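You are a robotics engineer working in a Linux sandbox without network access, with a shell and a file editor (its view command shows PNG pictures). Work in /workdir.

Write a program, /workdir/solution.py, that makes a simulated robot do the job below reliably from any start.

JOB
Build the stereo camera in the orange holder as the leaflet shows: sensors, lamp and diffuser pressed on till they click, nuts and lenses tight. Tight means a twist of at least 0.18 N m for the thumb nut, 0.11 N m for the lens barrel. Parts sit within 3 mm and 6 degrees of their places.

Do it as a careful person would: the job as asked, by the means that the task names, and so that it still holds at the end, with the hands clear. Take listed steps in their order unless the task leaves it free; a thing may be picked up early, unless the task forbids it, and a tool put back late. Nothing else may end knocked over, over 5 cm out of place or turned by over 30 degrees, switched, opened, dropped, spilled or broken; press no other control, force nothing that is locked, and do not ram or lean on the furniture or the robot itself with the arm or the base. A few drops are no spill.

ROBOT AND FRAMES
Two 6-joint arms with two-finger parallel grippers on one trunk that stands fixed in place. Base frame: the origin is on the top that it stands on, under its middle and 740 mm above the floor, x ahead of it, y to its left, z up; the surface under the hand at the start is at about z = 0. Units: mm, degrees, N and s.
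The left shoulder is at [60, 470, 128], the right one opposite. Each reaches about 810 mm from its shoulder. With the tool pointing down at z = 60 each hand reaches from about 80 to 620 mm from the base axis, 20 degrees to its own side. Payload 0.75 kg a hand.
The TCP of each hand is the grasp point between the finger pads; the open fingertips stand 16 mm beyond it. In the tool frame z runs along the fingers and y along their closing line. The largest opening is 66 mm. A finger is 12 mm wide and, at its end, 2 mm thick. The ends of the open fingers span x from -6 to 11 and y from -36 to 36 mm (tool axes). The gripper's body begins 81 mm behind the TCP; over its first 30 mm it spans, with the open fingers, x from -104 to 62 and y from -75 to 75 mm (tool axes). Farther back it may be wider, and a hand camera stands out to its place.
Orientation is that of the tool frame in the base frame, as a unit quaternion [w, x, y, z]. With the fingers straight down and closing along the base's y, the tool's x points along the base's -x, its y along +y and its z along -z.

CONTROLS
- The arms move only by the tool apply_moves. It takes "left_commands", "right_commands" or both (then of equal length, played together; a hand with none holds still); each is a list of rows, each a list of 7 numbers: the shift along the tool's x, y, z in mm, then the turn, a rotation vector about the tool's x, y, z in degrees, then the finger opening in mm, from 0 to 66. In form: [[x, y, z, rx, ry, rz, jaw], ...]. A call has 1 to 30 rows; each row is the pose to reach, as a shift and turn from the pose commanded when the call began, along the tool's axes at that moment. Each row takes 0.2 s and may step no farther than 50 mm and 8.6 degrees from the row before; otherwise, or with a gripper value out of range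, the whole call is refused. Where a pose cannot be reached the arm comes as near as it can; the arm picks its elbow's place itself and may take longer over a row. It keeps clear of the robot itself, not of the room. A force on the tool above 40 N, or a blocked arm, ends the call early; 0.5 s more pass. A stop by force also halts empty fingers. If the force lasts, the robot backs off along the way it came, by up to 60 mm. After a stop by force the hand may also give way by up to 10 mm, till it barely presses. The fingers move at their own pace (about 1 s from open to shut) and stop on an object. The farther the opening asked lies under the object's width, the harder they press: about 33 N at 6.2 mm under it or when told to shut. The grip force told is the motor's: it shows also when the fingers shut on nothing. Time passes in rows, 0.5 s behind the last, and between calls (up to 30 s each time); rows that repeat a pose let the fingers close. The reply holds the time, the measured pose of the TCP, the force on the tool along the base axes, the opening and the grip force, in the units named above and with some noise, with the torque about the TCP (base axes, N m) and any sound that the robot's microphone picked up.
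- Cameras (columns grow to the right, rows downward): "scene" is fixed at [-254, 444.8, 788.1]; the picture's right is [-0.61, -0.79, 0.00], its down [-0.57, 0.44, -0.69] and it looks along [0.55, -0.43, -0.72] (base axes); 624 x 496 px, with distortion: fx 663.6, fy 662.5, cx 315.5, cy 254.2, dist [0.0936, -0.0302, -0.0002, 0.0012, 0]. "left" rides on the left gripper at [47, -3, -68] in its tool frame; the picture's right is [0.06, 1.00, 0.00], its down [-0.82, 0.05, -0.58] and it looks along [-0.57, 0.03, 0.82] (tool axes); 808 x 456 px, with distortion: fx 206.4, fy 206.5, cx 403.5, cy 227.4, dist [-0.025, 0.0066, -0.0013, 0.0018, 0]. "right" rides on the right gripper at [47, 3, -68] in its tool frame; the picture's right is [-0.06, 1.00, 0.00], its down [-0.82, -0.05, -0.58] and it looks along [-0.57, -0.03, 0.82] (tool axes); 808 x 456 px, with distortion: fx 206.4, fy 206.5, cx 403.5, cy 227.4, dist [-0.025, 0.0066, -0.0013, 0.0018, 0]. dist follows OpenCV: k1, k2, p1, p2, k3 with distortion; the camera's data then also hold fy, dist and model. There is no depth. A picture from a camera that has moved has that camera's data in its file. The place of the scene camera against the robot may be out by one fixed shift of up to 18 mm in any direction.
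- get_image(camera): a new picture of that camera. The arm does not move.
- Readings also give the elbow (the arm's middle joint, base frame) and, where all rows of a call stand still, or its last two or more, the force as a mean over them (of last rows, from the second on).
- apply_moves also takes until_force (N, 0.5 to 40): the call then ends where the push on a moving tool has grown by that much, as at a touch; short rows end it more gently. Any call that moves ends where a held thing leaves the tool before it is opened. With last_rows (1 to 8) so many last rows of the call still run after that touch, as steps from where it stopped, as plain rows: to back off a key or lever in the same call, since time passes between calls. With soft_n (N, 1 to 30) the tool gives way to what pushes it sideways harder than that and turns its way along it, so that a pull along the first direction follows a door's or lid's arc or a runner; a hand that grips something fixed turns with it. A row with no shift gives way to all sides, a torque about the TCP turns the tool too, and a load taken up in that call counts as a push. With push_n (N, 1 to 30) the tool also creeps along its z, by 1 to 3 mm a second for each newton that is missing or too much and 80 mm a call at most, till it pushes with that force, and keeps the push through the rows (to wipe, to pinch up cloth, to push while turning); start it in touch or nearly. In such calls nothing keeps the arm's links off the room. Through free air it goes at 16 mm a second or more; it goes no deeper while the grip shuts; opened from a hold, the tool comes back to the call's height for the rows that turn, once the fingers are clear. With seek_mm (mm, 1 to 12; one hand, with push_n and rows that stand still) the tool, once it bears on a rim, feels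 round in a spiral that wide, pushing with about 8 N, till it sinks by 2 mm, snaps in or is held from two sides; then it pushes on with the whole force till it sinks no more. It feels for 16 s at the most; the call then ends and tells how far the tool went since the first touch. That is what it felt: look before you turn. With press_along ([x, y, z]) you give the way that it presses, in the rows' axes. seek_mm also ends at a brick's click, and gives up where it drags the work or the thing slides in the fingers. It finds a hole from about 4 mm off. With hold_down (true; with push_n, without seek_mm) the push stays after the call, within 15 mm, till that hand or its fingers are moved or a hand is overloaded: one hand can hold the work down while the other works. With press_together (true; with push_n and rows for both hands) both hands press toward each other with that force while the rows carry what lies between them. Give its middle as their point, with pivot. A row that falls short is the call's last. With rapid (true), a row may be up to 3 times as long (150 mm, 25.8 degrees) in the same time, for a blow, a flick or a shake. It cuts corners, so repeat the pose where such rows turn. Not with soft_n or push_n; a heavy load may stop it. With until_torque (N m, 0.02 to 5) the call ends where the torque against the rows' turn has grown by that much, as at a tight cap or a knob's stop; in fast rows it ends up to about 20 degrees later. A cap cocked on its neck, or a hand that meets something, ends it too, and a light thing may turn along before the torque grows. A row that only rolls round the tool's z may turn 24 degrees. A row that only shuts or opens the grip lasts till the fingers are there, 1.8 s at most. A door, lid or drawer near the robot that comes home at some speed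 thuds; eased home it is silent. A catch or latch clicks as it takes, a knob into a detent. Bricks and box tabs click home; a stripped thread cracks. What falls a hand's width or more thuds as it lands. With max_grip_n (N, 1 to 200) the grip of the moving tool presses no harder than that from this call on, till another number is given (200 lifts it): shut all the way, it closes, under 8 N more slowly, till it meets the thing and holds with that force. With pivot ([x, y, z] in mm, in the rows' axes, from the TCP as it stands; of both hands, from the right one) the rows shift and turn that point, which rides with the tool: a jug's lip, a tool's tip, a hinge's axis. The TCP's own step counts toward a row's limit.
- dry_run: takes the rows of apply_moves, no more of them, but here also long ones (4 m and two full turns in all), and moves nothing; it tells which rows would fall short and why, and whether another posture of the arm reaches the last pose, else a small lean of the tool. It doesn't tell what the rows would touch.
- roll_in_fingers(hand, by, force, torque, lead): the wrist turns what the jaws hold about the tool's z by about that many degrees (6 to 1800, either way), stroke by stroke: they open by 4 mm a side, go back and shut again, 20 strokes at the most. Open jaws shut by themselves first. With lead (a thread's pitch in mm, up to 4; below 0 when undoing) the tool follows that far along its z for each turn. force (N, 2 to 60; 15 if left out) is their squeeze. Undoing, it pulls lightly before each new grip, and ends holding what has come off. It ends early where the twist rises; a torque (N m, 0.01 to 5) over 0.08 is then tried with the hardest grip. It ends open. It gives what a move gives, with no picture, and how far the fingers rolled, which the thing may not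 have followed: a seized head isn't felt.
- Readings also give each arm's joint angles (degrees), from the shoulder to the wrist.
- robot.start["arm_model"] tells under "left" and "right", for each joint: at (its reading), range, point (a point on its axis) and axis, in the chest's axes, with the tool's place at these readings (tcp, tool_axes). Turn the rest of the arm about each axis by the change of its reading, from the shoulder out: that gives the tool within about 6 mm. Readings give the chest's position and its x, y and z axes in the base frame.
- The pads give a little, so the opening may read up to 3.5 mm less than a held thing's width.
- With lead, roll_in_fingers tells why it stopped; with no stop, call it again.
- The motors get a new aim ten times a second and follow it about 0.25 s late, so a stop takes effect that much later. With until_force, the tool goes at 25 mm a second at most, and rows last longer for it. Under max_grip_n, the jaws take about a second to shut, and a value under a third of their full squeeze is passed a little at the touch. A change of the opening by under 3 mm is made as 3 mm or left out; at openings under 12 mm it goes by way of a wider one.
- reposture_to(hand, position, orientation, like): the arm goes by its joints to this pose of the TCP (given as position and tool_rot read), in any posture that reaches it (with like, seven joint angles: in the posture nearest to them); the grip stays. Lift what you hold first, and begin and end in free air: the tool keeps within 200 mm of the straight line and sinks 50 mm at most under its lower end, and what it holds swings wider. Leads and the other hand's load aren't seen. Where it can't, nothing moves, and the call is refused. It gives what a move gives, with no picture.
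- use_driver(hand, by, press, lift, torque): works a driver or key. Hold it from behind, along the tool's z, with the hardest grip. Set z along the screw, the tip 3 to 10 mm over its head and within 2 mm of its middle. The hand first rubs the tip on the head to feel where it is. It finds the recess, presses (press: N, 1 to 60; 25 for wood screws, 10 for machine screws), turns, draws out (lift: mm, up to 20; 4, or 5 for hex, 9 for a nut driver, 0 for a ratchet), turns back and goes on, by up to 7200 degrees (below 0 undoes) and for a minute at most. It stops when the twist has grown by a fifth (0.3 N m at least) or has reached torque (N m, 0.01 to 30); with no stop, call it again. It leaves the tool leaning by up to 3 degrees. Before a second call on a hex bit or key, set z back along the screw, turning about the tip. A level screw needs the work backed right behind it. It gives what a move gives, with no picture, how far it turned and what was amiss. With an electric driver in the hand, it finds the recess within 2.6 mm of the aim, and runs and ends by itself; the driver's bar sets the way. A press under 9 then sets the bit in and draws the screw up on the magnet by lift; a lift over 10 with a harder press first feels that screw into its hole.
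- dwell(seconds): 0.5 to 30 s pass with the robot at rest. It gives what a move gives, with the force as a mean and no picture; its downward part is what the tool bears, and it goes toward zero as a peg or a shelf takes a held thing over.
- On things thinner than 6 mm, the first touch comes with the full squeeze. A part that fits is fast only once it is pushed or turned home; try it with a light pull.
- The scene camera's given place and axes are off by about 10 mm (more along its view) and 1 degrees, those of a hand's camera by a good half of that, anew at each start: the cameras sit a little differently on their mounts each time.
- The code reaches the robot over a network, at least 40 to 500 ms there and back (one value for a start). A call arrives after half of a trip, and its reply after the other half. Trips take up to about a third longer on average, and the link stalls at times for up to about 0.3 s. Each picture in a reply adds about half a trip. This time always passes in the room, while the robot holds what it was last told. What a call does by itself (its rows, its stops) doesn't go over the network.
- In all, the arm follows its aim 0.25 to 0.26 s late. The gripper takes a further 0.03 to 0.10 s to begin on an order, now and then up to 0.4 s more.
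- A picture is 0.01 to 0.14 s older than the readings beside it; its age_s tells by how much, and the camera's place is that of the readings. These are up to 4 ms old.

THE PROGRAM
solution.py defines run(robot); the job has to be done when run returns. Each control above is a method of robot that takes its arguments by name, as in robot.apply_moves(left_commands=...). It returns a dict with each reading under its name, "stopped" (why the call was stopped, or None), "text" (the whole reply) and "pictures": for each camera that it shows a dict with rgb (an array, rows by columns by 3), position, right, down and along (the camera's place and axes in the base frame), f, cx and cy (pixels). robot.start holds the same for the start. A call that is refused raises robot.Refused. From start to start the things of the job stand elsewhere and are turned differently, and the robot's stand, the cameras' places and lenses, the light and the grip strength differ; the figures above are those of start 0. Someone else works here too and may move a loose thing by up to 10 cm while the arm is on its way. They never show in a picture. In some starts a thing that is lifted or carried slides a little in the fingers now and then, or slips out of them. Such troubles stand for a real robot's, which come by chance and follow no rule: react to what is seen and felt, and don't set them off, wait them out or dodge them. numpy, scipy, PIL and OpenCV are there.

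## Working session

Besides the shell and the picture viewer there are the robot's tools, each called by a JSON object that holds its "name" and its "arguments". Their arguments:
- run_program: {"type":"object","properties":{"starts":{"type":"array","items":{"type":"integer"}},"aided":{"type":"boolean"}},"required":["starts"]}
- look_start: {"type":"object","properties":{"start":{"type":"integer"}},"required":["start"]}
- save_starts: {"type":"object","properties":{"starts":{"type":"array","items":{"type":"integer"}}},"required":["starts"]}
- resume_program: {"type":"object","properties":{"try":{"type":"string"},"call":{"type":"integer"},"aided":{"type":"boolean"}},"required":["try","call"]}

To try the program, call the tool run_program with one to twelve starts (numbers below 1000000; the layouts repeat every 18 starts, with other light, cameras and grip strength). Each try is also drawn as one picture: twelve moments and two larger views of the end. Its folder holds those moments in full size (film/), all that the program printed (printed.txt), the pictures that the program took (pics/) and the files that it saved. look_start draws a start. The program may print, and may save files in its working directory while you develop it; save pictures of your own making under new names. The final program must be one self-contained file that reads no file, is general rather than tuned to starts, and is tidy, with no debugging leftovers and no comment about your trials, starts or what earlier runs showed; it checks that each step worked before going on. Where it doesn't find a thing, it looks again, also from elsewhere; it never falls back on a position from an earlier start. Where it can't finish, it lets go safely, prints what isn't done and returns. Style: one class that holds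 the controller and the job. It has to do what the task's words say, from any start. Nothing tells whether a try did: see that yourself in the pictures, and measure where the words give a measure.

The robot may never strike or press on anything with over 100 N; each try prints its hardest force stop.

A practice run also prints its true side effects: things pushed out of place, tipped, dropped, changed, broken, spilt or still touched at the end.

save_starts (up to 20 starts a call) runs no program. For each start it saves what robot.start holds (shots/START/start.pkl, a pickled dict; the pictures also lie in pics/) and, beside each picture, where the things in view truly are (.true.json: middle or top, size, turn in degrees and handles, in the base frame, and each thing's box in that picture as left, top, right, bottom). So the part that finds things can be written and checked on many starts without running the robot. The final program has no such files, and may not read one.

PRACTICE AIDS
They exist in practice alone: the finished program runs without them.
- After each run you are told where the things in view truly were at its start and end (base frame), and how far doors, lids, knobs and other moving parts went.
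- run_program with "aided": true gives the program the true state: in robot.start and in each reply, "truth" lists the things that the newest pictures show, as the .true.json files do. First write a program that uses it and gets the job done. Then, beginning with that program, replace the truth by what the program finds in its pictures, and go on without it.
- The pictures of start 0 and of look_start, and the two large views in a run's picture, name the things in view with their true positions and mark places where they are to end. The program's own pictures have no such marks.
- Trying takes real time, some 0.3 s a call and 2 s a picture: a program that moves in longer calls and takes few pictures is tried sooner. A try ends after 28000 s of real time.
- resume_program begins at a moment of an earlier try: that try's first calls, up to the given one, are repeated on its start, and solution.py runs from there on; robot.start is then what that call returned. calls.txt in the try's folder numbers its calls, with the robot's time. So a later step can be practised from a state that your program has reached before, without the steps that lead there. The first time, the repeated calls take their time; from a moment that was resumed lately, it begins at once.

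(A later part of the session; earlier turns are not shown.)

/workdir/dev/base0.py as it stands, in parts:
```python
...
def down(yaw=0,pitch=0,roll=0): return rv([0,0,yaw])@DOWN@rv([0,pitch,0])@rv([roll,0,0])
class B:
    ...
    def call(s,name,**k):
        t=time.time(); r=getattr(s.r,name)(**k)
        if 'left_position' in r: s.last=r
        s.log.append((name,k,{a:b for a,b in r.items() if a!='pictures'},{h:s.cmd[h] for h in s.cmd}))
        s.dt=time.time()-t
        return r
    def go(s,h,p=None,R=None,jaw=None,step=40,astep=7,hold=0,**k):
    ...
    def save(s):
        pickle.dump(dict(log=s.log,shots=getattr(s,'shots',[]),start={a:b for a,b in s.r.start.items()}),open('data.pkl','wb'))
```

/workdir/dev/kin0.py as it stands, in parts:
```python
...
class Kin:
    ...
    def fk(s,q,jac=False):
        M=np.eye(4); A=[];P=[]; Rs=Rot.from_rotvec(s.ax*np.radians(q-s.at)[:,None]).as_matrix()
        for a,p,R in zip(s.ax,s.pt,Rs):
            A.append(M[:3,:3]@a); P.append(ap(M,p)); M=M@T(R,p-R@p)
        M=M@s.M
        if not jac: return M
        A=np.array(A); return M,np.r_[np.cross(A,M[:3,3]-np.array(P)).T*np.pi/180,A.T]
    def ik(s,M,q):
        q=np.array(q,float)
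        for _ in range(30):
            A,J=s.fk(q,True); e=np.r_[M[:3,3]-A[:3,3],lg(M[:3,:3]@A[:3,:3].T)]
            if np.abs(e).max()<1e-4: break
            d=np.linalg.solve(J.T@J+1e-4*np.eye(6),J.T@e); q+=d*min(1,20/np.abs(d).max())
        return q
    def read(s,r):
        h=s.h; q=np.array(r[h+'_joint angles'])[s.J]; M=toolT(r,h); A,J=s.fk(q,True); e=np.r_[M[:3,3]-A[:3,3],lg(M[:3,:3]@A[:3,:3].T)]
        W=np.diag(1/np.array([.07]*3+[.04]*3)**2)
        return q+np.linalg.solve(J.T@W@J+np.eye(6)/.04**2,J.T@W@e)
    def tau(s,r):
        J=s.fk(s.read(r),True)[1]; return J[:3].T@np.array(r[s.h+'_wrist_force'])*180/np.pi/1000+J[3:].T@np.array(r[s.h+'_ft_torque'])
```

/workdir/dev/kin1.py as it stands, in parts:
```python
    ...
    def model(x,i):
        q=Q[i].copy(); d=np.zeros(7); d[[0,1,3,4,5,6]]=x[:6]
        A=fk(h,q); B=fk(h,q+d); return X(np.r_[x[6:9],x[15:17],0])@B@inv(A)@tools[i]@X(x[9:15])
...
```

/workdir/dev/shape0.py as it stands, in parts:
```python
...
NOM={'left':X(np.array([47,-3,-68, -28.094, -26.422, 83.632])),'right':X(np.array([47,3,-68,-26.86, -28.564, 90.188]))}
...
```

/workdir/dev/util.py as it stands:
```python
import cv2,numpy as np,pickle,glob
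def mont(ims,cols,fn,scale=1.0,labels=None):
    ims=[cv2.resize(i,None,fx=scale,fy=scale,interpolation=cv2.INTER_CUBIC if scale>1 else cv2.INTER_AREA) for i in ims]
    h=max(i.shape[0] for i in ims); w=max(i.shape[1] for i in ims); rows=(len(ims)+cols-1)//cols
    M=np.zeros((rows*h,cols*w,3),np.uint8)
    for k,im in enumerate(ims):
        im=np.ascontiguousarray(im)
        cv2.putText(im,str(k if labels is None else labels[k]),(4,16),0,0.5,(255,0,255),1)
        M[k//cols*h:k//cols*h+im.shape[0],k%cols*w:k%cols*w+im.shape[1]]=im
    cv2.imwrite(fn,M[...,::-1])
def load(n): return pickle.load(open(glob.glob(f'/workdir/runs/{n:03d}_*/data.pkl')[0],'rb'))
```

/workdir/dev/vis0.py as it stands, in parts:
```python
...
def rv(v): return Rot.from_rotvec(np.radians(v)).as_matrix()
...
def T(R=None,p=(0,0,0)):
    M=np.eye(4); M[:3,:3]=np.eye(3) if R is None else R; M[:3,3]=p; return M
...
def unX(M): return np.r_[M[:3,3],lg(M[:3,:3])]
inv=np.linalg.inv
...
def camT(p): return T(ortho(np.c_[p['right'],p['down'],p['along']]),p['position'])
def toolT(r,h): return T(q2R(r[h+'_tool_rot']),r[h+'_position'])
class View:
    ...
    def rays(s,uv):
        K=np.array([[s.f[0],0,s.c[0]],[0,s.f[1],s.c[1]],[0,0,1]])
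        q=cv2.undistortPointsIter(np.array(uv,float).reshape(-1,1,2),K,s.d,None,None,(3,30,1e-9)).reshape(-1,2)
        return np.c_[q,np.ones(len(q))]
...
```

```bash
cd /workdir; python3 -c "import matplotlib; print(matplotlib.__version__)"; cat > dev/dyn1.py <<'E'
import sys; sys.path.insert(0,'/workdir/dev')
from kin0 import *; from util import *
for run in ('005_start0','005_start2'):
    d=pickle.load(open(f'runs/{run}/data.pkl','rb')); k=Kin(d['start'],'left'); Q=[];QC=[];TA=[]
    for n,a,r,c in d['log'][1:]:
        q=k.read(r); qc=k.ik(T(c['left'][1],c['left'][0]),q); Q.append(q);QC.append(qc);TA.append(k.tau(r))
    Q,QC,TA=map(np.array,(Q,QC,TA)); L=QC-Q
    print(run,'lead min',L.min(0),'max',L.max(0))
    for j in range(6):
        p=np.polyfit(L[:,j],TA[:,j],1); print(j,'K Nm/deg',p,'res deg',np.std(L[:,j]-(TA[:,j]-p[1])/p[0]).round(3))
    im=np.full((6*170,1900,3),255,np.uint8)
    for j in range(6):
        for y,col in((QC[:,j],(255,0,0)),(Q[:,j],(0,0,255))):
            y=np.r_[y[:134]-QC[2,j],y[134:]-QC[136,j]]; cv2.polylines(im,[np.c_[np.arange(len(y))*7,j*170+85-np.clip(y*28,-84,84)].astype(np.int32)],False,col,1)
    if run[-1]=='0': cv2.imwrite('v/a.png',im[...,::-1]); print(np.c_[L,np.diff(Q,axis=0,prepend=Q[:1])][[0,1,2,3,112,113,114,115,116,117,118,119,120,130,131,132,133]])
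E
python3 dev/dyn1.py
```

```text
005_start0 lead min [-0.61 -1.87 -1.37 -0.41 -0.7  -0.87] max [0.32 1.11 0.8  0.65 0.87 0.63]
0 K Nm/deg [-0.7  -0.03] res deg 0.344
1 K Nm/deg [0.01 0.23] res deg 88.343
2 K Nm/deg [-4.62 -0.17] res deg 0.234
3 K Nm/deg [-0.07 -0.  ] res deg 1.71
4 K Nm/deg [ 1.67 -0.16] res deg 0.658
5 K Nm/deg [-0.03 -0.  ] res deg 0.908
[[  0.16   0.62   0.19   0.03  -0.27  -0.16   0.     0.     0.     0.     0.     0.  ]
 [  0.15   0.56   0.13   0.03  -0.25  -0.16   0.     0.06   0.06  -0.    -0.02   0.  ]
 [  0.14   0.55   0.05   0.03  -0.21  -0.17   0.01   0.01   0.08   0.    -0.05   0.01]
 [  0.12   0.51   0.05   0.03  -0.21  -0.18   0.02   0.04  -0.     0.     0.01   0.01]
 [  0.07  -0.22  -0.38   0.11   0.09  -0.05   0.32  -0.05  -1.19  -1.11   1.22   1.44]
 [ -0.27   0.82  -0.76   0.47  -0.02  -0.24  -1.02   2.52  -1.19   1.5   -2.43  -6.92]
 [ -0.02  -0.37  -0.03   0.25   0.14  -0.06   2.22   0.09  -0.09  -0.58  -0.01   7.94]
 [ -0.23  -1.37   0.02   0.44   0.05  -0.49  -2.88  -3.55   7.43   0.89   0.03  -3.55]
 [  0.08   0.64  -0.51   0.     0.22   0.26   4.06   1.08  -5.11  -2.68   0.11   3.71]
 [ -0.27  -0.98   0.34   0.42   0.14  -0.29  -3.59  -0.03  -0.02   2.12   0.31  -1.96]
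 [  0.01   0.78  -0.72   0.22   0.29  -0.14   0.08   7.54 -17.54  -0.54  13.48  -0.71]
 [ -0.22  -1.77   0.4   -0.01  -0.4   -0.19  -2.6   -7.42  15.25  -0.63  -6.29  -5.59]
 [  0.11  -0.45  -0.07   0.22   0.03   0.27   2.58  -0.08   5.61   1.13  -8.19   6.05]
 [ -0.23  -1.42  -0.77   0.42   0.54  -0.1   -2.71  -0.69  -0.26   2.44   3.3   -5.7 ]
 [  0.06   0.72   0.22   0.04  -0.2   -0.06   3.2    0.1    1.25  -1.36  -6.18   1.61]
 [  0.06   0.66   0.1    0.08  -0.12  -0.07   0.01   0.06   0.11  -0.04  -0.08   0.01]
 [  0.03   0.53  -0.01   0.07  -0.09  -0.09   0.03   0.13   0.11   0.01  -0.03   0.01]]
005_start2 lead min [-0.34 -1.61 -1.07 -0.53 -0.79 -0.62] max [0.37 1.19 0.93 0.5  0.83 0.5 ]
0 K Nm/deg [-0.68 -0.03] res deg 0.318
1 K Nm/deg [0.09 0.26] res deg 9.893
2 K Nm/deg [-4.08 -0.21] res deg 0.304
3 K Nm/deg [-0.07  0.  ] res deg 1.683
4 K Nm/deg [ 1.23 -0.18] res deg 0.912
5 K Nm/deg [-0.05 -0.01] res deg 0.498Traceback (most recent call last):
  File "<string>", line 1, in <module>
    import matplotlib; print(matplotlib.__version__)
    ^^^^^^^^^^^^^^^^^
ModuleNotFoundError: No module named 'matplotlib'
```

View /workdir/v/a.png

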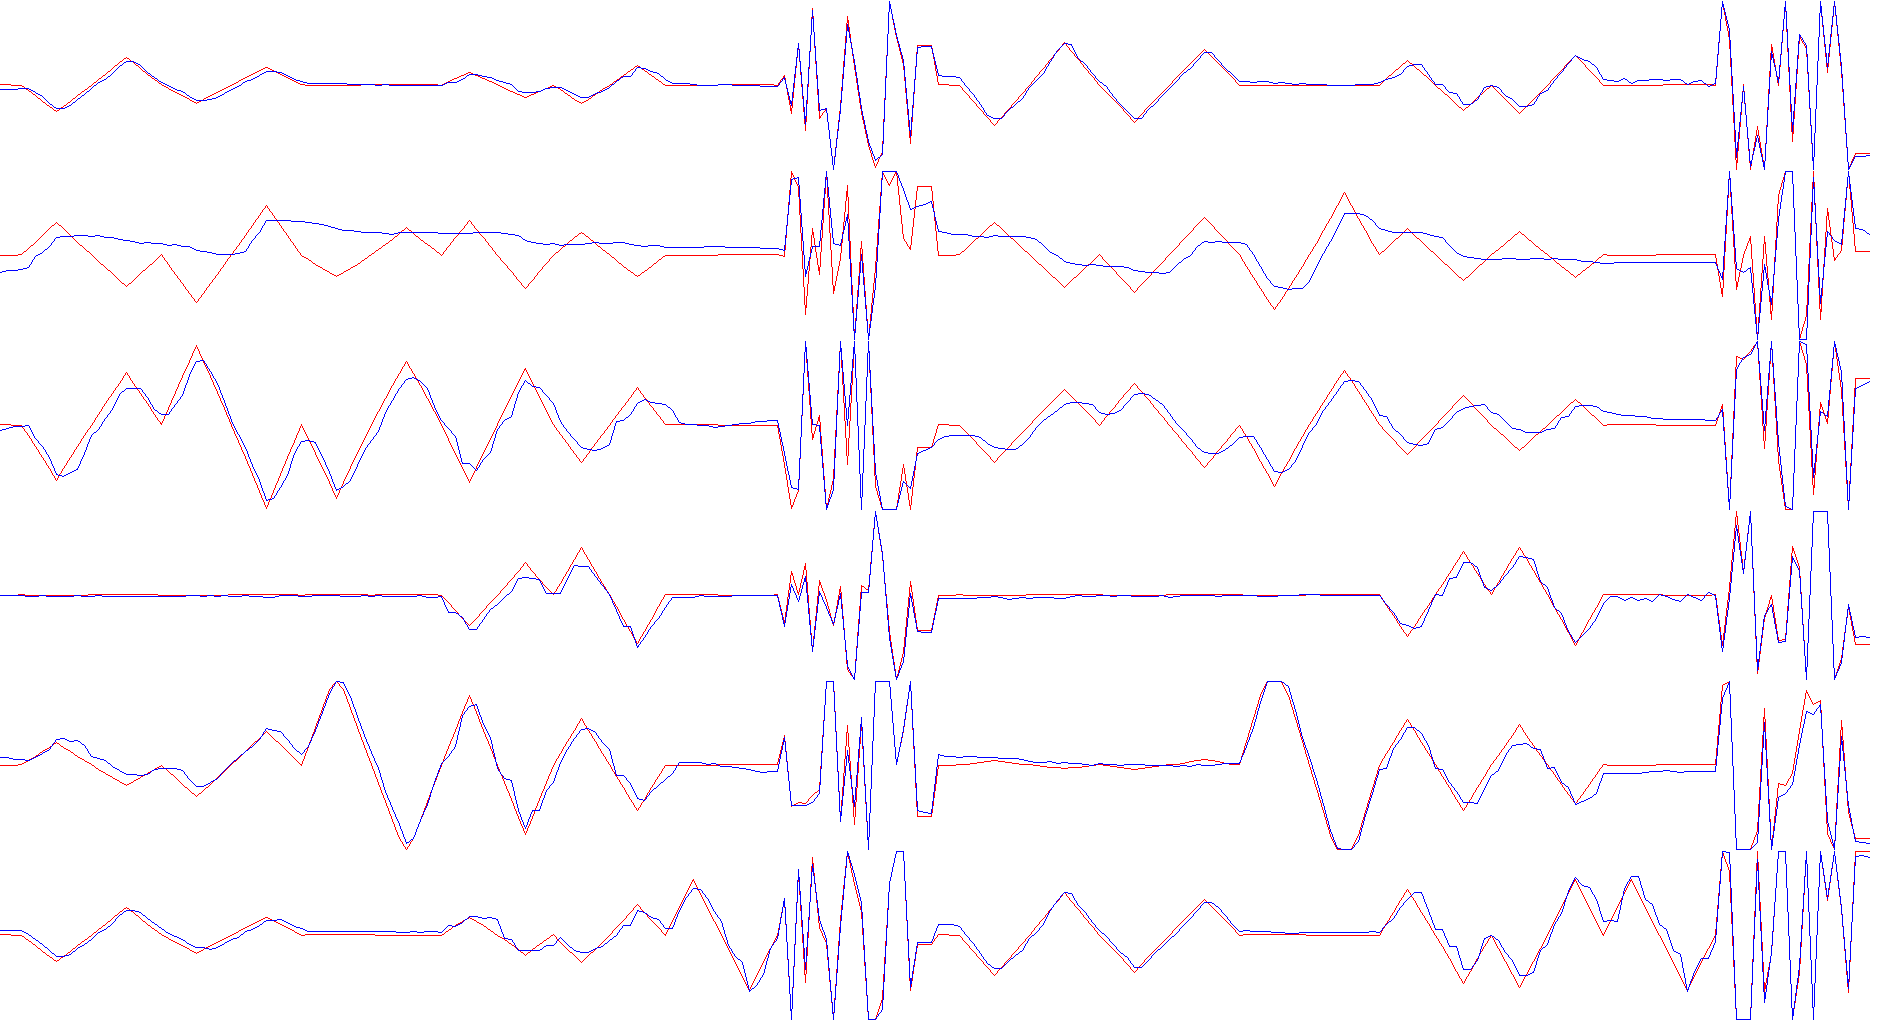

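```bash
cd /workdir; cat > dev/dyn2.py <<'E'
import sys; sys.path.insert(0,'/workdir/dev')
from kin0 import *; from util import *
for run in ('005_start0','005_start2'):
    d=pickle.load(open(f'runs/{run}/data.pkl','rb')); k=Kin(d['start'],'left'); Q=[];QC=[];A=[];A3=[];F=[];TT=[];t=[];A4=[]
    for n,a,r,c in d['log'][1:]:
        q=k.read(r); qc=k.ik(T(c['left'][1],c['left'][0]),q); Q.append(q);QC.append(qc); J=k.fk(q,True)[1]; Jp=J[:3]*180/np.pi/1000
        A.append(np.c_[np.linalg.pinv(Jp.T)*(qc-q),np.linalg.pinv(Jp.T)]); A3.append(np.c_[inv(Jp[:,:3].T)*(qc-q)[:3],inv(Jp[:,:3].T)]); F.append(r['left_wrist_force']); TT.append(r['left_ft_torque']); t.append(r['time_s'])
        A4.append(np.linalg.pinv(J[3:].T)*(qc-q))
    Q,QC,F,TT,t=map(np.array,(Q,QC,F,TT,t)); L=QC-Q
    for M,Y in((A,F),(A3,F),(A4,TT)):
        M=np.vstack(M); x=np.linalg.lstsq(M,Y.ravel(),rcond=None)[0]; print(x,(M@x-Y.ravel()).reshape(-1,3).std(0),Y.std(0))
    # shoulder: velocity vs lead
    dq=np.diff(Q,axis=0); dt=np.diff(t); small=(np.abs(np.diff(QC,axis=0)).max(1)<1.3); Lm=QC[1:]-(Q[1:]+Q[:-1])/2; L0=QC[1:]-Q[:-1]
    for j in range(6):
        e=np.array([-2,-1.5,-1.2,-1,-.8,-.6,-.45,-.3,-.15,-.05,.05,.15,.3,.45,.6,.8,1,1.2,1.5,2]); s=''
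        for a,b in zip(e[:-1],e[1:]):
            m=small&(L0[:,j]>=a)&(L0[:,j]<b)
            if m.sum(): s+=f' {L0[m,j].mean():.2f}:{dq[m,j].mean():.2f}±{dq[m,j].std():.2f}'
        print(j,'dt',np.median(dt).round(2),s)
E
python3 dev/dyn2.py
```

```text
[   -1.28    -1.21    -8.53    -1.09    -3.65 -1719.64     0.17     0.44    -1.       4.43     5.63 34124.61] [1.71 2.46 1.47] [3.9  5.4  2.28]
[-0.63 -0.64 -3.05 -0.03  0.24  0.04] [2.   2.85 2.79] [3.9  5.4  2.28]
[ 0.01  0.12  0.74 -0.09 -0.77 -0.04] [0.1  0.08 0.03] [0.16 0.12 0.03]
0 dt 1.6  -0.62:-0.41±0.00 -0.52:-0.34±0.08 -0.36:-0.19±0.10 -0.23:-0.09±0.07 -0.09:-0.01±0.06 -0.00:0.01±0.03 0.11:0.05±0.05 0.24:0.12±0.09 0.36:0.24±0.07 0.48:0.36±0.06
1 dt 1.6  -1.68:-0.07±0.04 -1.32:-0.09±0.13 -1.09:-0.15±0.13 -0.87:-0.05±0.05 -0.69:-0.04±0.05 -0.51:-0.02±0.02 -0.39:-0.02±0.03 -0.23:-0.00±0.02 -0.10:-0.01±0.01 0.01:-0.00±0.03 0.10:-0.00±0.02 0.25:-0.00±0.02 0.35:0.01±0.03 0.54:0.03±0.02 0.70:0.05±0.05 0.91:0.25±0.14 1.12:0.25±0.06 1.30:0.49±0.04
2 dt 1.6  -1.08:-0.66±0.24 -0.87:-0.46±0.14 -0.70:-0.26±0.13 -0.52:-0.17±0.15 -0.38:-0.03±0.04 -0.21:-0.03±0.03 -0.11:-0.05±0.10 -0.00:0.01±0.03 0.09:0.03±0.04 0.22:0.05±0.07 0.39:0.06±0.04 0.54:0.16±0.13 0.69:0.28±0.09 0.91:0.39±0.16 1.07:0.55±0.15 1.22:0.79±0.06
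3 dt 1.6  -0.83:-0.80±0.00 -0.69:-0.66±0.05 -0.51:-0.36±0.24 -0.38:-0.38±0.15 -0.23:-0.24±0.21 -0.08:-0.03±0.04 0.02:-0.01±0.03 0.08:0.00±0.04 0.22:0.14±0.12 0.35:0.09±0.12 0.54:0.25±0.16 0.70:0.37±0.16 0.87:0.48±0.08
4 dt 1.6  -1.32:-1.08±0.00 -1.10:-0.76±0.14 -0.92:-0.62±0.24 -0.69:-0.37±0.17 -0.54:-0.22±0.19 -0.37:-0.07±0.06 -0.22:-0.01±0.04 -0.10:-0.02±0.04 -0.00:0.00±0.04 0.11:0.02±0.06 0.22:0.08±0.11 0.34:0.17±0.20 0.55:0.13±0.10 0.71:0.45±0.19 0.90:0.56±0.20 1.05:0.79±0.09 1.21:1.12±0.00
5 dt 1.6  -1.30:-0.98±0.26 -1.11:-0.71±0.18 -0.90:-0.41±0.27 -0.70:-0.24±0.20 -0.52:-0.29±0.10 -0.38:-0.16±0.09 -0.22:-0.04±0.06 -0.10:0.00±0.04 0.02:0.01±0.01 0.10:0.12±0.12 0.25:0.13±0.12 0.37:0.21±0.11 0.51:0.35±0.22 0.68:0.46±0.14 0.88:0.84±0.19
[  -1.25   -1.22   -8.29   -1.05   -3.51 -303.18   -0.6     3.69   -5.39    8.19    7.74 7329.28] [1.77 2.42 1.44] [3.9  5.49 2.29]
[-0.7  -0.6  -2.68 -0.03  0.49  0.19] [2.28 3.14 2.83] [3.9  5.49 2.29]
[ 0.04  0.17  0.81 -0.09 -0.57 -0.06] [0.13 0.1  0.03] [0.18 0.14 0.03]
0 dt 1.3  -0.61:-0.32±0.00 -0.51:-0.28±0.07 -0.38:-0.19±0.06 -0.21:-0.04±0.08 -0.11:-0.00±0.02 -0.01:0.00±0.02 0.09:0.01±0.01 0.24:0.14±0.07 0.36:0.27±0.09 0.47:0.40±0.02
1 dt 1.3  -1.64:-0.12±0.09 -1.32:-0.04±0.02 -1.13:-0.03±0.01 -0.90:-0.08±0.14 -0.71:-0.18±0.16 -0.54:-0.06±0.07 -0.37:-0.03±0.03 -0.22:-0.00±0.02 -0.11:-0.00±0.02 -0.01:-0.01±0.01 0.12:-0.01±0.03 0.20:-0.02±0.04 0.40:0.00±0.02 0.52:0.03±0.05 0.70:0.06±0.07 0.90:0.20±0.14 1.08:0.14±0.10 1.38:0.32±0.10 1.53:0.53±0.03
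2 dt 1.3  -1.31:-0.73±0.11 -1.06:-0.41±0.17 -0.92:-0.38±0.18 -0.71:-0.25±0.17 -0.54:-0.09±0.10 -0.37:-0.05±0.05 -0.22:-0.01±0.03 -0.10:-0.01±0.03 -0.01:-0.01±0.04 0.09:0.01±0.04 0.25:0.06±0.04 0.39:0.13±0.09 0.53:0.27±0.14 0.70:0.28±0.18 0.90:0.25±0.16 1.10:0.58±0.11 1.30:0.77±0.17
3 dt 1.3  -0.83:-0.49±0.01 -0.71:-0.49±0.05 -0.52:-0.36±0.26 -0.39:-0.10±0.08 -0.22:-0.08±0.07 -0.08:-0.01±0.04 -0.00:0.01±0.04 0.12:0.00±0.04 0.19:0.17±0.18 0.39:0.29±0.15 0.52:0.29±0.18 0.74:0.64±0.06 0.91:0.61±0.00
4 dt 1.3  -1.23:-0.84±0.21 -1.10:-0.71±0.13 -0.87:-0.68±0.27 -0.70:-0.31±0.23 -0.50:-0.33±0.23 -0.38:-0.08±0.08 -0.23:-0.11±0.15 -0.09:-0.01±0.06 -0.03:-0.01±0.06 0.10:0.00±0.05 0.23:0.03±0.08 0.35:0.07±0.13 0.49:0.00±0.03 0.72:0.41±0.27 0.87:0.51±0.21 1.06:0.59±0.19 1.33:0.83±0.09
5 dt 1.3  -1.10:-0.71±0.11 -0.91:-0.41±0.14 -0.73:-0.40±0.15 -0.51:-0.28±0.14 -0.35:-0.13±0.16 -0.22:-0.01±0.05 -0.11:0.01±0.02 -0.01:0.02±0.03 0.10:0.09±0.08 0.19:0.13±0.08 0.39:0.23±0.14 0.52:0.38±0.17 0.68:0.52±0.14 0.86:0.93±0.00
```

```bash
cd /workdir; cat > dev/exp4.py <<'E'
def run(robot):
    b=B(robot); rng=np.random.default_rng(0)
    b.go('right',[250,-330,200])
    h='left'; k=Kin(robot.start,h)
    def play(qs):
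        p0,R0=b.cmd[h]; M0=T(R0,p0); rows=[]
        for q in qs: rows.append([*map(float,unX(inv(M0)@k.fk(q))),66.])
        M=k.fk(qs[-1]); b.cmd[h]=(M[:3,3],M[:3,:3])
        r=b.call('apply_moves',left_commands=rows)
        if r['stopped']: print(r['stopped'])
        return r
    A=np.array([.5,2.0,-1.0,.7,-.8,.8])
    for c in([330,60,100],[250,250,80]):
        b.go(h,c,down(-30),hold=3)
        for name,amp,n,per in(('none',0,3,1),('a',1,12,1),('b',1.5,12,1),('c',1,24,1),('d',1.5,24,1),('e',1,24,2),('f',.7,24,1),('dwell',0,1,1)):
            Es=[];Ec=[]; t0=time.time(); s0=b.last['time_s']
            for i in range(8):
                M=T(rv(rng.normal(size=3)*.7)@down(-30),np.array(c)+rng.normal(size=3)*[4,4,6]); q=k.ik(M,k.read(b.last))
                r=play([q]+[q+A*amp*(-1)**(j//per)*(1-.8*j/n) for j in range(n)]+[q])
                if name=='dwell': r=b.call('dwell',seconds=30)
                Es.append(k.read(r)-q); Ec.append(np.array(r['left_position'])-M[:3,3])
            print(name,'q mean',np.mean(Es,0),'sd',np.std(Es,0),'p mean',np.mean(Ec,0),'sd',np.std(Ec,0),'real',round((time.time()-t0)/8,2),'sim',round((b.last['time_s']-s0)/8,1))
    b.save()
E
cat > dev/cat.sh <<'E'
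#!/bin/bash
cd /workdir/dev; cat "$@" | grep -v '^from \(vis0\|kin0\|shape0\|base0\) import' > ../solution.py
E
chmod +x dev/cat.sh; dev/cat.sh base0.py vis0.py kin0.py exp4.py
```

```text
(no output)
```

{"name": "run_program", "arguments": {"starts": [0]}}

```text
start 0: the program ran to its end; ended at 1074 s after 147 calls; force stops 0; side effects: none; picture: runs/006_start0/film.png
truly, at the start (base frame, mm): camera housing middle [132.0, 188.0, 24.0], turned -130.0 degrees; camera board middle [311.0, 212.0, 8.0], turned -56.0 degrees; camera cover middle [376.0, -246.0, 15.0], turned -85.0 degrees; image sensor middle [412.0, 130.0, 7.0], turned 37.0 degrees; thumb nut middle [227.0, -75.0, 6.0], turned -1.0 degrees; lens barrel middle [178.0, -365.0, 14.0], turned 51.0 degrees; image sensor middle [462.0, 266.0, 7.0], turned 33.0 degrees; thumb nut middle [227.0, -468.0, 6.0], turned -120.0 degrees; lens barrel middle [415.0, -78.0, 14.0], turned -175.0 degrees; fill lamp middle [462.0, -1.0, 11.0], turned 164.0 degrees; lamp diffuser middle [206.0, -128.0, 8.0], turned -179.0 degrees; camera leaflet middle [589.0, -20.0, 133.0], turned -90.0 degrees
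truly, at the end (base frame, mm): camera housing middle [132.0, 188.0, 24.0], turned -130.0 degrees; camera board middle [311.0, 212.0, 8.0], turned -56.0 degrees; camera cover middle [376.0, -246.0, 15.0], turned -85.0 degrees; image sensor middle [412.0, 130.0, 7.0], turned 37.0 degrees; thumb nut middle [227.0, -75.0, 6.0], turned -1.0 degrees; lens barrel middle [178.0, -365.0, 14.0], turned 51.0 degrees; image sensor middle [462.0, 266.0, 7.0], turned 33.0 degrees; thumb nut middle [227.0, -468.0, 6.0], turned -120.0 degrees; lens barrel middle [415.0, -78.0, 14.0], turned -175.0 degrees; fill lamp middle [462.0, -1.0, 11.0], turned 164.0 degrees; lamp diffuser middle [206.0, -128.0, 8.0], turned -179.0 degrees; camera leaflet middle [589.0, -20.0, 133.0], turned -90.0 degrees
none q mean [-0.01  0.22  0.01 -0.18  0.    0.15] sd [0.15 0.86 0.49 0.17 0.32 0.27] p mean [ 0.46  0.48 -1.94] sd [1.17 1.02 5.  ] real 0.91 sim 2.0
a q mean [ 0.04  0.61  0.12 -0.23 -0.08  0.14] sd [0.05 0.32 0.11 0.11 0.13 0.06] p mean [ 0.05  0.7  -5.8 ] sd [0.39 0.63 2.55] real 1.56 sim 3.8
b q mean [ 0.02  0.58  0.07 -0.31  0.06  0.1 ] sd [0.03 0.1  0.11 0.09 0.11 0.07] p mean [ 0.31  1.16 -5.29] sd [0.27 0.29 0.75] real 1.71 sim 3.8
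c q mean [ 0.02  0.45  0.01 -0.2   0.13  0.1 ] sd [0.03 0.24 0.11 0.07 0.15 0.07] p mean [ 0.02  0.91 -3.93] sd [0.28 0.36 1.83] real 3.07 sim 6.1
d q mean [ 0.05  0.49  0.06 -0.25 -0.02  0.12] sd [0.03 0.12 0.11 0.05 0.2  0.08] p mean [ 0.12  0.65 -4.53] sd [0.38 0.34 1.  ] real 3.06 sim 6.2
e q mean [-0.01  0.46  0.1  -0.19  0.03  0.09] sd [0.06 0.07 0.08 0.12 0.12 0.1 ] p mean [ 0.16  1.1  -4.46] sd [0.21 0.46 0.85] real 2.85 sim 6.2
f q mean [ 0.02  0.55 -0.   -0.23  0.04  0.11] sd [0.02 0.39 0.1  0.04 0.19 0.09] p mean [ 0.31  0.73 -4.7 ] sd [0.3  0.43 3.45] real 2.94 sim 6.2
dwell q mean [ 0.01  0.31 -0.09 -0.24  0.07  0.09] sd [0.05 0.33 0.15 0.1  0.16 0.11] p mean [ 0.64  0.34 -2.21] sd [0.18 0.15 2.53] real 17.24 sim 32.5
none q mean [-0.04  0.32  0.07 -0.04 -0.25 -0.01] sd [0.19 0.55 0.37 0.25 0.21 0.31] p mean [ 0.4   0.03 -1.9 ] sd [1.15 1.22 2.82] real 1.22 sim 2.0
a q mean [-0.06  0.04  0.19 -0.1  -0.23  0.06] sd [0.09 0.09 0.04 0.07 0.11 0.13] p mean [ 0.26  0.67 -1.02] sd [0.28 0.46 0.41] real 2.41 sim 3.8
b q mean [-0.04 -0.11  0.25 -0.15 -0.16  0.09] sd [0.07 0.08 0.08 0.08 0.12 0.15] p mean [-0.06  1.08 -0.55] sd [0.28 0.51 0.27] real 2.29 sim 3.8
c q mean [-0.13 -0.04  0.15 -0.03 -0.19 -0.04] sd [0.08 0.07 0.05 0.09 0.1  0.16] p mean [ 0.48  0.65 -0.47] sd [0.34 0.29 0.35] real 3.01 sim 6.2
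d q mean [-0.11 -0.09  0.21 -0.12 -0.15 -0.09] sd [0.08 0.08 0.07 0.14 0.1  0.2 ] p mean [ 0.22  1.12 -0.5 ] sd [0.4  0.29 0.32] real 3.56 sim 6.2
e q mean [-0.05 -0.02  0.13 -0.12 -0.17  0.01] sd [0.09 0.08 0.05 0.07 0.11 0.14] p mean [ 0.35  0.54 -0.48] sd [0.41 0.51 0.34] real 3.62 sim 6.2
f q mean [-0.05  0.01  0.1  -0.12 -0.24  0.05] sd [0.05 0.11 0.09 0.07 0.11 0.17] p mean [ 0.62  0.25 -0.52] sd [0.47 0.47 0.62] real 3.45 sim 6.2
dwell q mean [-0.09 -0.32  0.14 -0.02 -0.23 -0.14] sd [0.09 0.3  0.14 0.14 0.15 0.27] p mean [0.54 0.17 0.99] sd [0.41 0.41 1.58] real 15.42 sim 32.5
```

```bash
cd /workdir; cat runs/006*/printed.txt
```

```text
none q mean [-0.01  0.22  0.01 -0.18  0.    0.15] sd [0.15 0.86 0.49 0.17 0.32 0.27] p mean [ 0.46  0.48 -1.94] sd [1.17 1.02 5.  ] real 0.91 sim 2.0
a q mean [ 0.04  0.61  0.12 -0.23 -0.08  0.14] sd [0.05 0.32 0.11 0.11 0.13 0.06] p mean [ 0.05  0.7  -5.8 ] sd [0.39 0.63 2.55] real 1.56 sim 3.8
b q mean [ 0.02  0.58  0.07 -0.31  0.06  0.1 ] sd [0.03 0.1  0.11 0.09 0.11 0.07] p mean [ 0.31  1.16 -5.29] sd [0.27 0.29 0.75] real 1.71 sim 3.8
c q mean [ 0.02  0.45  0.01 -0.2   0.13  0.1 ] sd [0.03 0.24 0.11 0.07 0.15 0.07] p mean [ 0.02  0.91 -3.93] sd [0.28 0.36 1.83] real 3.07 sim 6.1
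d q mean [ 0.05  0.49  0.06 -0.25 -0.02  0.12] sd [0.03 0.12 0.11 0.05 0.2  0.08] p mean [ 0.12  0.65 -4.53] sd [0.38 0.34 1.  ] real 3.06 sim 6.2
e q mean [-0.01  0.46  0.1  -0.19  0.03  0.09] sd [0.06 0.07 0.08 0.12 0.12 0.1 ] p mean [ 0.16  1.1  -4.46] sd [0.21 0.46 0.85] real 2.85 sim 6.2
f q mean [ 0.02  0.55 -0.   -0.23  0.04  0.11] sd [0.02 0.39 0.1  0.04 0.19 0.09] p mean [ 0.31  0.73 -4.7 ] sd [0.3  0.43 3.45] real 2.94 sim 6.2
dwell q mean [ 0.01  0.31 -0.09 -0.24  0.07  0.09] sd [0.05 0.33 0.15 0.1  0.16 0.11] p mean [ 0.64  0.34 -2.21] sd [0.18 0.15 2.53] real 17.24 sim 32.5
none q mean [-0.04  0.32  0.07 -0.04 -0.25 -0.01] sd [0.19 0.55 0.37 0.25 0.21 0.31] p mean [ 0.4   0.03 -1.9 ] sd [1.15 1.22 2.82] real 1.22 sim 2.0
a q mean [-0.06  0.04  0.19 -0.1  -0.23  0.06] sd [0.09 0.09 0.04 0.07 0.11 0.13] p mean [ 0.26  0.67 -1.02] sd [0.28 0.46 0.41] real 2.41 sim 3.8
b q mean [-0.04 -0.11  0.25 -0.15 -0.16  0.09] sd [0.07 0.08 0.08 0.08 0.12 0.15] p mean [-0.06  1.08 -0.55] sd [0.28 0.51 0.27] real 2.29 sim 3.8
c q mean [-0.13 -0.04  0.15 -0.03 -0.19 -0.04] sd [0.08 0.07 0.05 0.09 0.1  0.16] p mean [ 0.48  0.65 -0.47] sd [0.34 0.29 0.35] real 3.01 sim 6.2
d q mean [-0.11 -0.09  0.21 -0.12 -0.15 -0.09] sd [0.08 0.08 0.07 0.14 0.1  0.2 ] p mean [ 0.22  1.12 -0.5 ] sd [0.4  0.29 0.32] real 3.56 sim 6.2
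e q mean [-0.05 -0.02  0.13 -0.12 -0.17  0.01] sd [0.09 0.08 0.05 0.07 0.11 0.14] p mean [ 0.35  0.54 -0.48] sd [0.41 0.51 0.34] real 3.62 sim 6.2
f q mean [-0.05  0.01  0.1  -0.12 -0.24  0.05] sd [0.05 0.11 0.09 0.07 0.11 0.17] p mean [ 0.62  0.25 -0.52] sd [0.47 0.47 0.62] real 3.45 sim 6.2
dwell q mean [-0.09 -0.32  0.14 -0.02 -0.23 -0.14] sd [0.09 0.3  0.14 0.14 0.15 0.27] p mean [0.54 0.17 0.99] sd [0.41 0.41 1.58] real 15.42 sim 32.5
```

```bash
cd /workdir
cat > dev/chk1.py <<'E'
import sys; sys.path.insert(0,'/workdir/dev')
from kin0 import *; from util import *
import json
d=load(4); S=d['shots']
for h in('left','right'):
    a=np.array([unX(inv(toolT(s['read'],h))@camT(s)) for s in S if s['cam']==h]); print(h,a.mean(0),a.std(0),unX(inv(toolT(d['start'],h))@camT(d['start']['pictures'][h])))
    k=Kin(d['start'],h); e=np.array([unX(inv(k.fk(np.array(s['read'][h+'_joint angles'])[k.J]))@toolT(s['read'],h)) for s in S if s['cam']==h]); print(e.mean(0),e.std(0))
st=[pickle.load(open(f'shots/{i}/start.pkl','rb')) for i in range(18)]
print(np.array([unX(inv(toolT(s,'left'))@camT(s['pictures']['left']))[:3] for s in st]).T)
for i,s in enumerate(st):
    v=View(s['pictures']['scene']); im=v.im; m=((im[...,0]-im[...,2]>110)&(im[...,0]-im[...,1]>55)&(im[...,1]-im[...,2]>30)).astype(np.uint8)
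    n,l,stt,c=cv2.connectedComponentsWithStats(m); j=1+stt[1:,4].argmax(); ij=np.argwhere(l==j)[:,::-1]; r=v.rays(ij)@v.T[:3,:3].T; P=v.T[:3,3]+r*((8-v.T[2,3])/r[:,2:])
    (cx,cy),(a,b),ang=cv2.minAreaRect(P[:,:2].astype(np.float32)); lf=[t for t in json.load(open(f'shots/{i}/pics/000_scene.true.json'))['things'] if 'leaf' in t['name']][0]
    print(i,np.round([cx,cy,a,b,ang]),'dL',round(np.hypot(cx-60,cy-470)),'dR',round(np.hypot(cx-60,cy+470)),lf['centre'],lf['yaw'],lf['size'])
E
python3 dev/chk1.py
```

```text
left [ 47.73  -3.   -68.16 -28.04 -26.46  83.62] [0.54 0.63 0.45 0.06 0.08 0.05] [ 48.54  -3.15 -68.04 -28.13 -26.48  83.62]
[-0.15  0.05  0.05 -0.03 -0.02  0.01] [0.16 0.27 0.23 0.05 0.07 0.07]
right [ 46.85   3.07 -67.63 -26.85 -28.51  90.2 ] [0.19 0.25 0.17 0.05 0.05 0.04] [ 47.24   3.36 -67.45 -26.88 -28.65  90.14]
[ 0.07 -0.01  0.04  0.01  0.01  0.01] [0.23 0.22 0.26 0.05 0.07 0.07]
[[ 48.54  45.57  45.41  46.34  46.78  48.34  45.64  48.31  45.85  47.84  48.44  44.62  47.14  48.34  48.74  47.    46.58  47.2 ]
 [ -3.15  -3.72  -1.87  -2.17  -3.75  -3.14  -3.3   -2.98  -3.42  -1.91  -1.85  -1.26  -4.33  -4.21  -3.51  -4.41  -1.34  -4.47]
 [-68.04 -68.23 -68.36 -68.26 -68.27 -68.27 -68.47 -68.53 -68.17 -68.04 -68.23 -65.46 -68.39 -68.26 -68.15 -68.37 -68.25 -68.28]]
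0 [345. -34.  91. 253.   1.] dL 579 dR 521 [589.0, -20.0, 133.0] -90.0 [420.0, 193.0, 265.0]
1 [365. 147. 248.  90.  90.] dL 444 dR 688 [534.0, 234.0, 133.0] -94.0 [420.0, 193.0, 265.0]
2 [336.   3. 245.  88.  90.] dL 542 dR 548 [571.0, -40.0, 133.0] -90.0 [420.0, 193.0, 265.0]
3 [377.  15. 247.  91.  90.] dL 554 dR 580 [639.0, -20.0, 133.0] -90.0 [420.0, 193.0, 265.0]
4 [292. 100. 226.  88.  90.] dL 437 dR 616 [543.0, 179.0, 133.0] -91.0 [420.0, 193.0, 265.0]
5 [276.  29. 247.  87.  90.] dL 491 dR 543 [536.0, 140.0, 133.0] -90.0 [420.0, 193.0, 265.0]
6 [328. -40.  88. 241.   1.] dL 576 dR 507 [570.0, -8.0, 133.0] -91.0 [420.0, 193.0, 265.0]
7 [414.  37.  92.  87.   1.] dL 559 dR 618 [628.0, 68.0, 133.0] -92.0 [420.0, 193.0, 265.0]
8 [378.  57. 244.  87.  90.] dL 521 dR 615 [614.0, 7.0, 133.0] -86.0 [420.0, 193.0, 265.0]
9 [269. 126. 248.  88.  90.] dL 402 dR 632 [539.0, 130.0, 133.0] -90.0 [420.0, 193.0, 265.0]
10 [276.   1. 248.  89.  89.] dL 516 dR 518 [539.0, 30.0, 133.0] -90.0 [420.0, 193.0, 265.0]
11 [221. 147. 257.  92.  90.] dL 361 dR 637 [464.0, 134.0, 133.0] -93.0 [420.0, 193.0, 265.0]
12 [385. -41.  87. 242.   0.] dL 606 dR 538 [612.0, 43.0, 133.0] -92.0 [420.0, 193.0, 265.0]
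13 [301.  -1.  90. 254.   0.] dL 529 dR 528 [529.0, 33.0, 133.0] -94.0 [420.0, 193.0, 265.0]
14 [228. -18. 244.  90.  90.] dL 517 dR 482 [489.0, -20.0, 133.0] -90.0 [420.0, 193.0, 265.0]
15 [309.  78. 248.  94.  90.] dL 464 dR 602 [502.0, 132.0, 133.0] -99.0 [420.0, 193.0, 265.0]
16 [403.  57. 253.  91.  88.] dL 537 dR 629 [640.0, 34.0, 133.0] -91.0 [420.0, 193.0, 265.0]
17 [385.  33.  86. 242.   1.] dL 545 dR 598 [617.0, 49.0, 133.0] -91.0 [420.0, 193.0, 265.0]
```

```bash
cd /workdir; cat > dev/chk2.py <<'E'
import sys; sys.path.insert(0,'/workdir/dev')
from kin0 import *; from util import *
from shape0 import NOM
d=load(4); S=d['shots']
for i,s in enumerate(S[:48]):
    if i%3 and i>5: continue
    h=s['cam']; A=toolT(s['read'],h); B=camT(s)@inv(NOM[h]); print(i,h,B[:3,3]-A[:3,3],unX(inv(A)@B),s['age_s'],s['read']['chest position'])
E
python3 dev/chk2.py
```

```text
0 left [-1.32  0.15  0.49] [ 1.33  0.15 -0.47  0.1  -0.01 -0.01] 0.035 [-0.0, -0.1, 128.1]
1 left [-1.41  0.14  0.5 ] [ 1.42  0.14 -0.47  0.11 -0.01 -0.02] 0.023 [-0.0, -0.1, 128.1]
2 left [-1.27  0.1   0.52] [ 1.28  0.1  -0.5   0.15 -0.05 -0.03] 0.043 [-0.0, -0.1, 128.1]
3 left [-0.99  0.22  0.27] [ 1.    0.22 -0.25  0.11  0.   -0.04] 0.018 [-0.0, -0.1, 128.1]
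4 left [-1.12  0.17  0.31] [ 1.13  0.17 -0.29  0.04 -0.05 -0.04] 0.019 [-0.0, -0.1, 128.1]
5 left [-0.98  0.23  0.14] [ 0.98  0.22 -0.12  0.08  0.02 -0.05] 0.04 [-0.0, -0.1, 128.1]
6 left [-0.72 -0.35 -0.17] [-0.72 -0.34  0.16  0.07  0.04  0.06] 0.038 [-0.0, -0.1, 128.1]
9 left [-1.03  0.25  0.32] [ 1.    0.34 -0.32  0.12  0.02  0.08] 0.034 [-0.0, -0.1, 128.1]
12 left [-0.91 -0.18 -0.  ] [ 0.36 -0.85 -0.01  0.12  0.13 -0.03] 0.044 [-0.0, -0.1, 128.1]
15 left [-1.04 -0.19  0.33] [ 0.36  1.   -0.32  0.03  0.04  0.01] 0.034 [-0.0, -0.1, 128.1]
18 left [-0.89 -0.09  0.41] [ 0.65 -0.62 -0.41  0.04 -0.    0.09] 0.042 [-0.0, -0.1, 128.1]
21 left [-0.95  0.02  0.13] [ 0.68 -0.66 -0.13  0.07  0.04  0.04] 0.024 [-0.0, -0.1, 128.1]
24 left [-1.07 -0.18 -1.67] [ 0.6  -0.03  1.9  -0.18  0.14  0.04] 0.035 [-0.0, -0.1, 128.1]
27 right [-0.07  0.38 -0.38] [ 0.06  0.38  0.38 -0.07  0.13  0.04] 0.013 [-0.0, -0.1, 128.1]
30 right [-0.1   0.17 -0.21] [ 0.1   0.17  0.21 -0.03  0.04 -0.03] 0.029 [-0.0, -0.1, 128.1]
33 right [ 0.04  0.18 -0.19] [-0.16  0.09  0.19 -0.02  0.04  0.04] 0.021 [-0.0, -0.1, 128.1]
36 right [ 0.11  0.17 -0.34] [-0.26  0.16  0.26 -0.07  0.02 -0.02] 0.039 [-0.0, -0.1, 128.1]
39 right [ 0.03  0.4  -0.4 ] [-0.31  0.26  0.39 -0.07 -0.01  0.  ] 0.019 [-0.0, -0.1, 128.1]
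42 right [ 0.04 -0.01 -0.63] [-0.01 -0.04  0.63  0.01  0.06  0.02] 0.027 [-0.0, -0.1, 128.1]
45 right [ 0.14  0.19 -0.33] [-0.22 -0.11  0.32 -0.03 -0.04  0.02] 0.014 [-0.0, -0.1, 128.1]
```

```bash
cd /workdir; df -h . | tail -1; python3 - <<'E'
import sys; sys.path.insert(0,'dev')
from util import *
d=load(4); seen=set()
for l in d['log']:
    for k,v in l[2].items():
        if k not in d['start'] and k!='truth' and 'allow' not in k and k not in seen: print(k,':',v); seen.add(k)
E
mkdir -p src; cat > src/a_geometry.py <<'E'
"""Builds the stereo camera in the orange holder, in the order of the leaflet.

Units are mm, degrees, N and s. Poses are 4 x 4 matrices; a part's frame lies in the middle of its
underside, with x along its length.
"""
import itertools
from collections import namedtuple
from types import SimpleNamespace

import cv2
import numpy as np
from numpy.linalg import inv, norm
from scipy.spatial import ConvexHull
from scipy.spatial.transform import Rotation

RAD = np.pi / 180
HANDS = ("left", "right")


# ---------------------------------------------------------------------------------------- geometry

def turn(vector):
    """Rotation matrix of a rotation vector."""
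    return cv2.Rodrigues(np.array(vector, float) * RAD)[0]


def turn_vector(rotation):
    return Rotation.from_matrix(rotation).as_rotvec(degrees=True)


def frame(rotation=np.eye(3), place=(0, 0, 0)):
    pose = np.eye(4)
    pose[:3, :3], pose[:3, 3] = rotation, place
    return pose


def as_pose(six):
    """Pose of a shift followed by a rotation vector."""
    return frame(turn(six[3:]), six[:3])


def as_six(pose):
    return np.r_[pose[:3, 3], turn_vector(pose[:3, :3])]


def upright(x=0.0, y=0.0, z=0.0, yaw=0.0):
    return as_pose([x, y, z, 0, 0, yaw])


def pointing_down(x=0.0, y=0.0, z=0.0, yaw=0.0):
    """Tool pose with the fingers down and the camera looking along the yaw."""
    return upright(x, y, z, yaw) @ np.diag([-1.0, 1, -1, 1])


def raised(pose, height):
    return upright(z=height) @ pose


def mapped(pose, points):
    return points @ pose[:3, :3].T + pose[:3, 3]


def pose_gap(goal, pose):
    """Shift and turn from the pose to the goal, along the outer frame's axes."""
    return np.r_[goal[:3, 3] - pose[:3, 3], turn_vector(goal[:3, :3] @ pose[:3, :3].T)]


def between(first, second, share):
    gap = pose_gap(second, first) * share
    return frame(turn(gap[3:]) @ first[:3, :3], first[:3, 3] + gap[:3])


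def yaw_of(pose):
    return np.arctan2(-pose[0, 1], pose[1, 1]) / RAD


def tilt_of(pose):
    return np.arccos(np.clip(pose[2, 2], -1, 1)) / RAD


def wrapped(angle, period=360.0):
    return (angle + period / 2) % period - period / 2


def nearest_rotation(matrix):
    left, _, right = np.linalg.svd(matrix)
    return left @ right


# -------------------------------------------------------------------------------------- kinematics

Chain = namedtuple("Chain", "used axes points zero limits tool")


def make_chain(model, chest):
    """The six moving joints of an arm model, in the base frame."""
    used = [j for j, (low, high) in enumerate(model["range"]) if high > low]
    axes = np.array(model["axis"], float)[used]
    tool = frame(nearest_rotation(np.array(model["tool_axes"]).T), np.array(model["tcp"]) + chest)
    return Chain(used, axes / norm(axes, axis=1)[:, None], np.array(model["point"])[used] + chest,
                 np.array(model["at"])[used], np.array(model["range"])[used], tool)


def forward(chain, joints):
    """Tool pose, and how it shifts and turns with each joint."""
    pose, axes, points = np.eye(4), [], []
    for axis, point, angle in zip(chain.axes, chain.points, joints - chain.zero):
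        axes.append(pose[:3, :3] @ axis)
        points.append(mapped(pose, point))
        rotation = turn(axis * angle)
        pose = pose @ frame(rotation, point - rotation @ point)
    pose = pose @ chain.tool
    return pose, np.hstack([np.cross(axes, pose[:3, 3] - points) * RAD, axes]).T


def inverse(chain, goal, joints):
    """Joint angles near the given ones that reach the goal, or None."""
    joints = np.array(joints, float)
    for _ in range(25):
        pose, jacobian = forward(chain, joints)
        gap = pose_gap(goal, pose)
        if np.abs(gap).max() < 2e-3:
            return joints
        step = np.linalg.solve(jacobian.T @ jacobian + 1e-4 * np.eye(6), jacobian.T @ gap)
        joints += step * min(1, 25 / np.abs(step).max())
        joints[2] = max(joints[2], 15)
    return None
E
cat > dev/exp5.py <<'E'
import pickle,time
def run(robot):
    st=robot.start; ch={h:make_chain(st['arm_model'][h],np.array(st['chest position'])) for h in HANDS}
    def rd(r,h):
        w,x,y,z=r[h+'_tool_rot']; return frame(Rotation.from_quat([x,y,z,w]).as_matrix(),r[h+'_position'])
    aim={h:pointing_down(*(np.array(st[h+'_position'])+[0,0,3])) for h in HANDS}; out=[]; t0=time.time()
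    for (x,y,z),jaw in(((440,300,230),66),((250,230,250),45),((50,240,250),30)):
        goal={h:pointing_down(x,y*s,z) for h,s in zip(HANDS,(1,-1))}
        n=max(5,int(max(norm(pose_gap(goal[h],aim[h])[:3]) for h in HANDS)/40)+1)
        r=robot.apply_moves(**{h+'_commands':[[*map(float,as_six(inv(aim[h])@between(aim[h],goal[h],min(1,i/n)))),jaw] for i in range(1,n+2)] for h in HANDS}); aim=goal
        print(r['stopped'],[pose_gap(rd(r,h),aim[h]).round(1) for h in HANDS])
        for h in HANDS:
            p=robot.get_image(camera=h); out.append((h,p['pictures'][h],{k:v for k,v in r.items() if k!='pictures'},p.get('truth')))
    pickle.dump((st,out),open('data.pkl','wb')); print('real',t0,time.time())
E
cat src/a_geometry.py dev/exp5.py > solution.py
```

```text
/dev/vda        252G  1.6G   80G   2% /
left_mean force : [5.44, -4.56, 1.04]
right_mean force : [5.54, 3.86, 2.28]
taken : 
left hand out of reach, approached as far as the arm can : row 7 (row 7: the arm is stretched; short by 6.0 mm and 4.0 degrees)
right hand out of reach, approached as far as the arm can : row 12 (row 12: the arm is stretched; short by 10.0 mm and 1.0 degrees)
```

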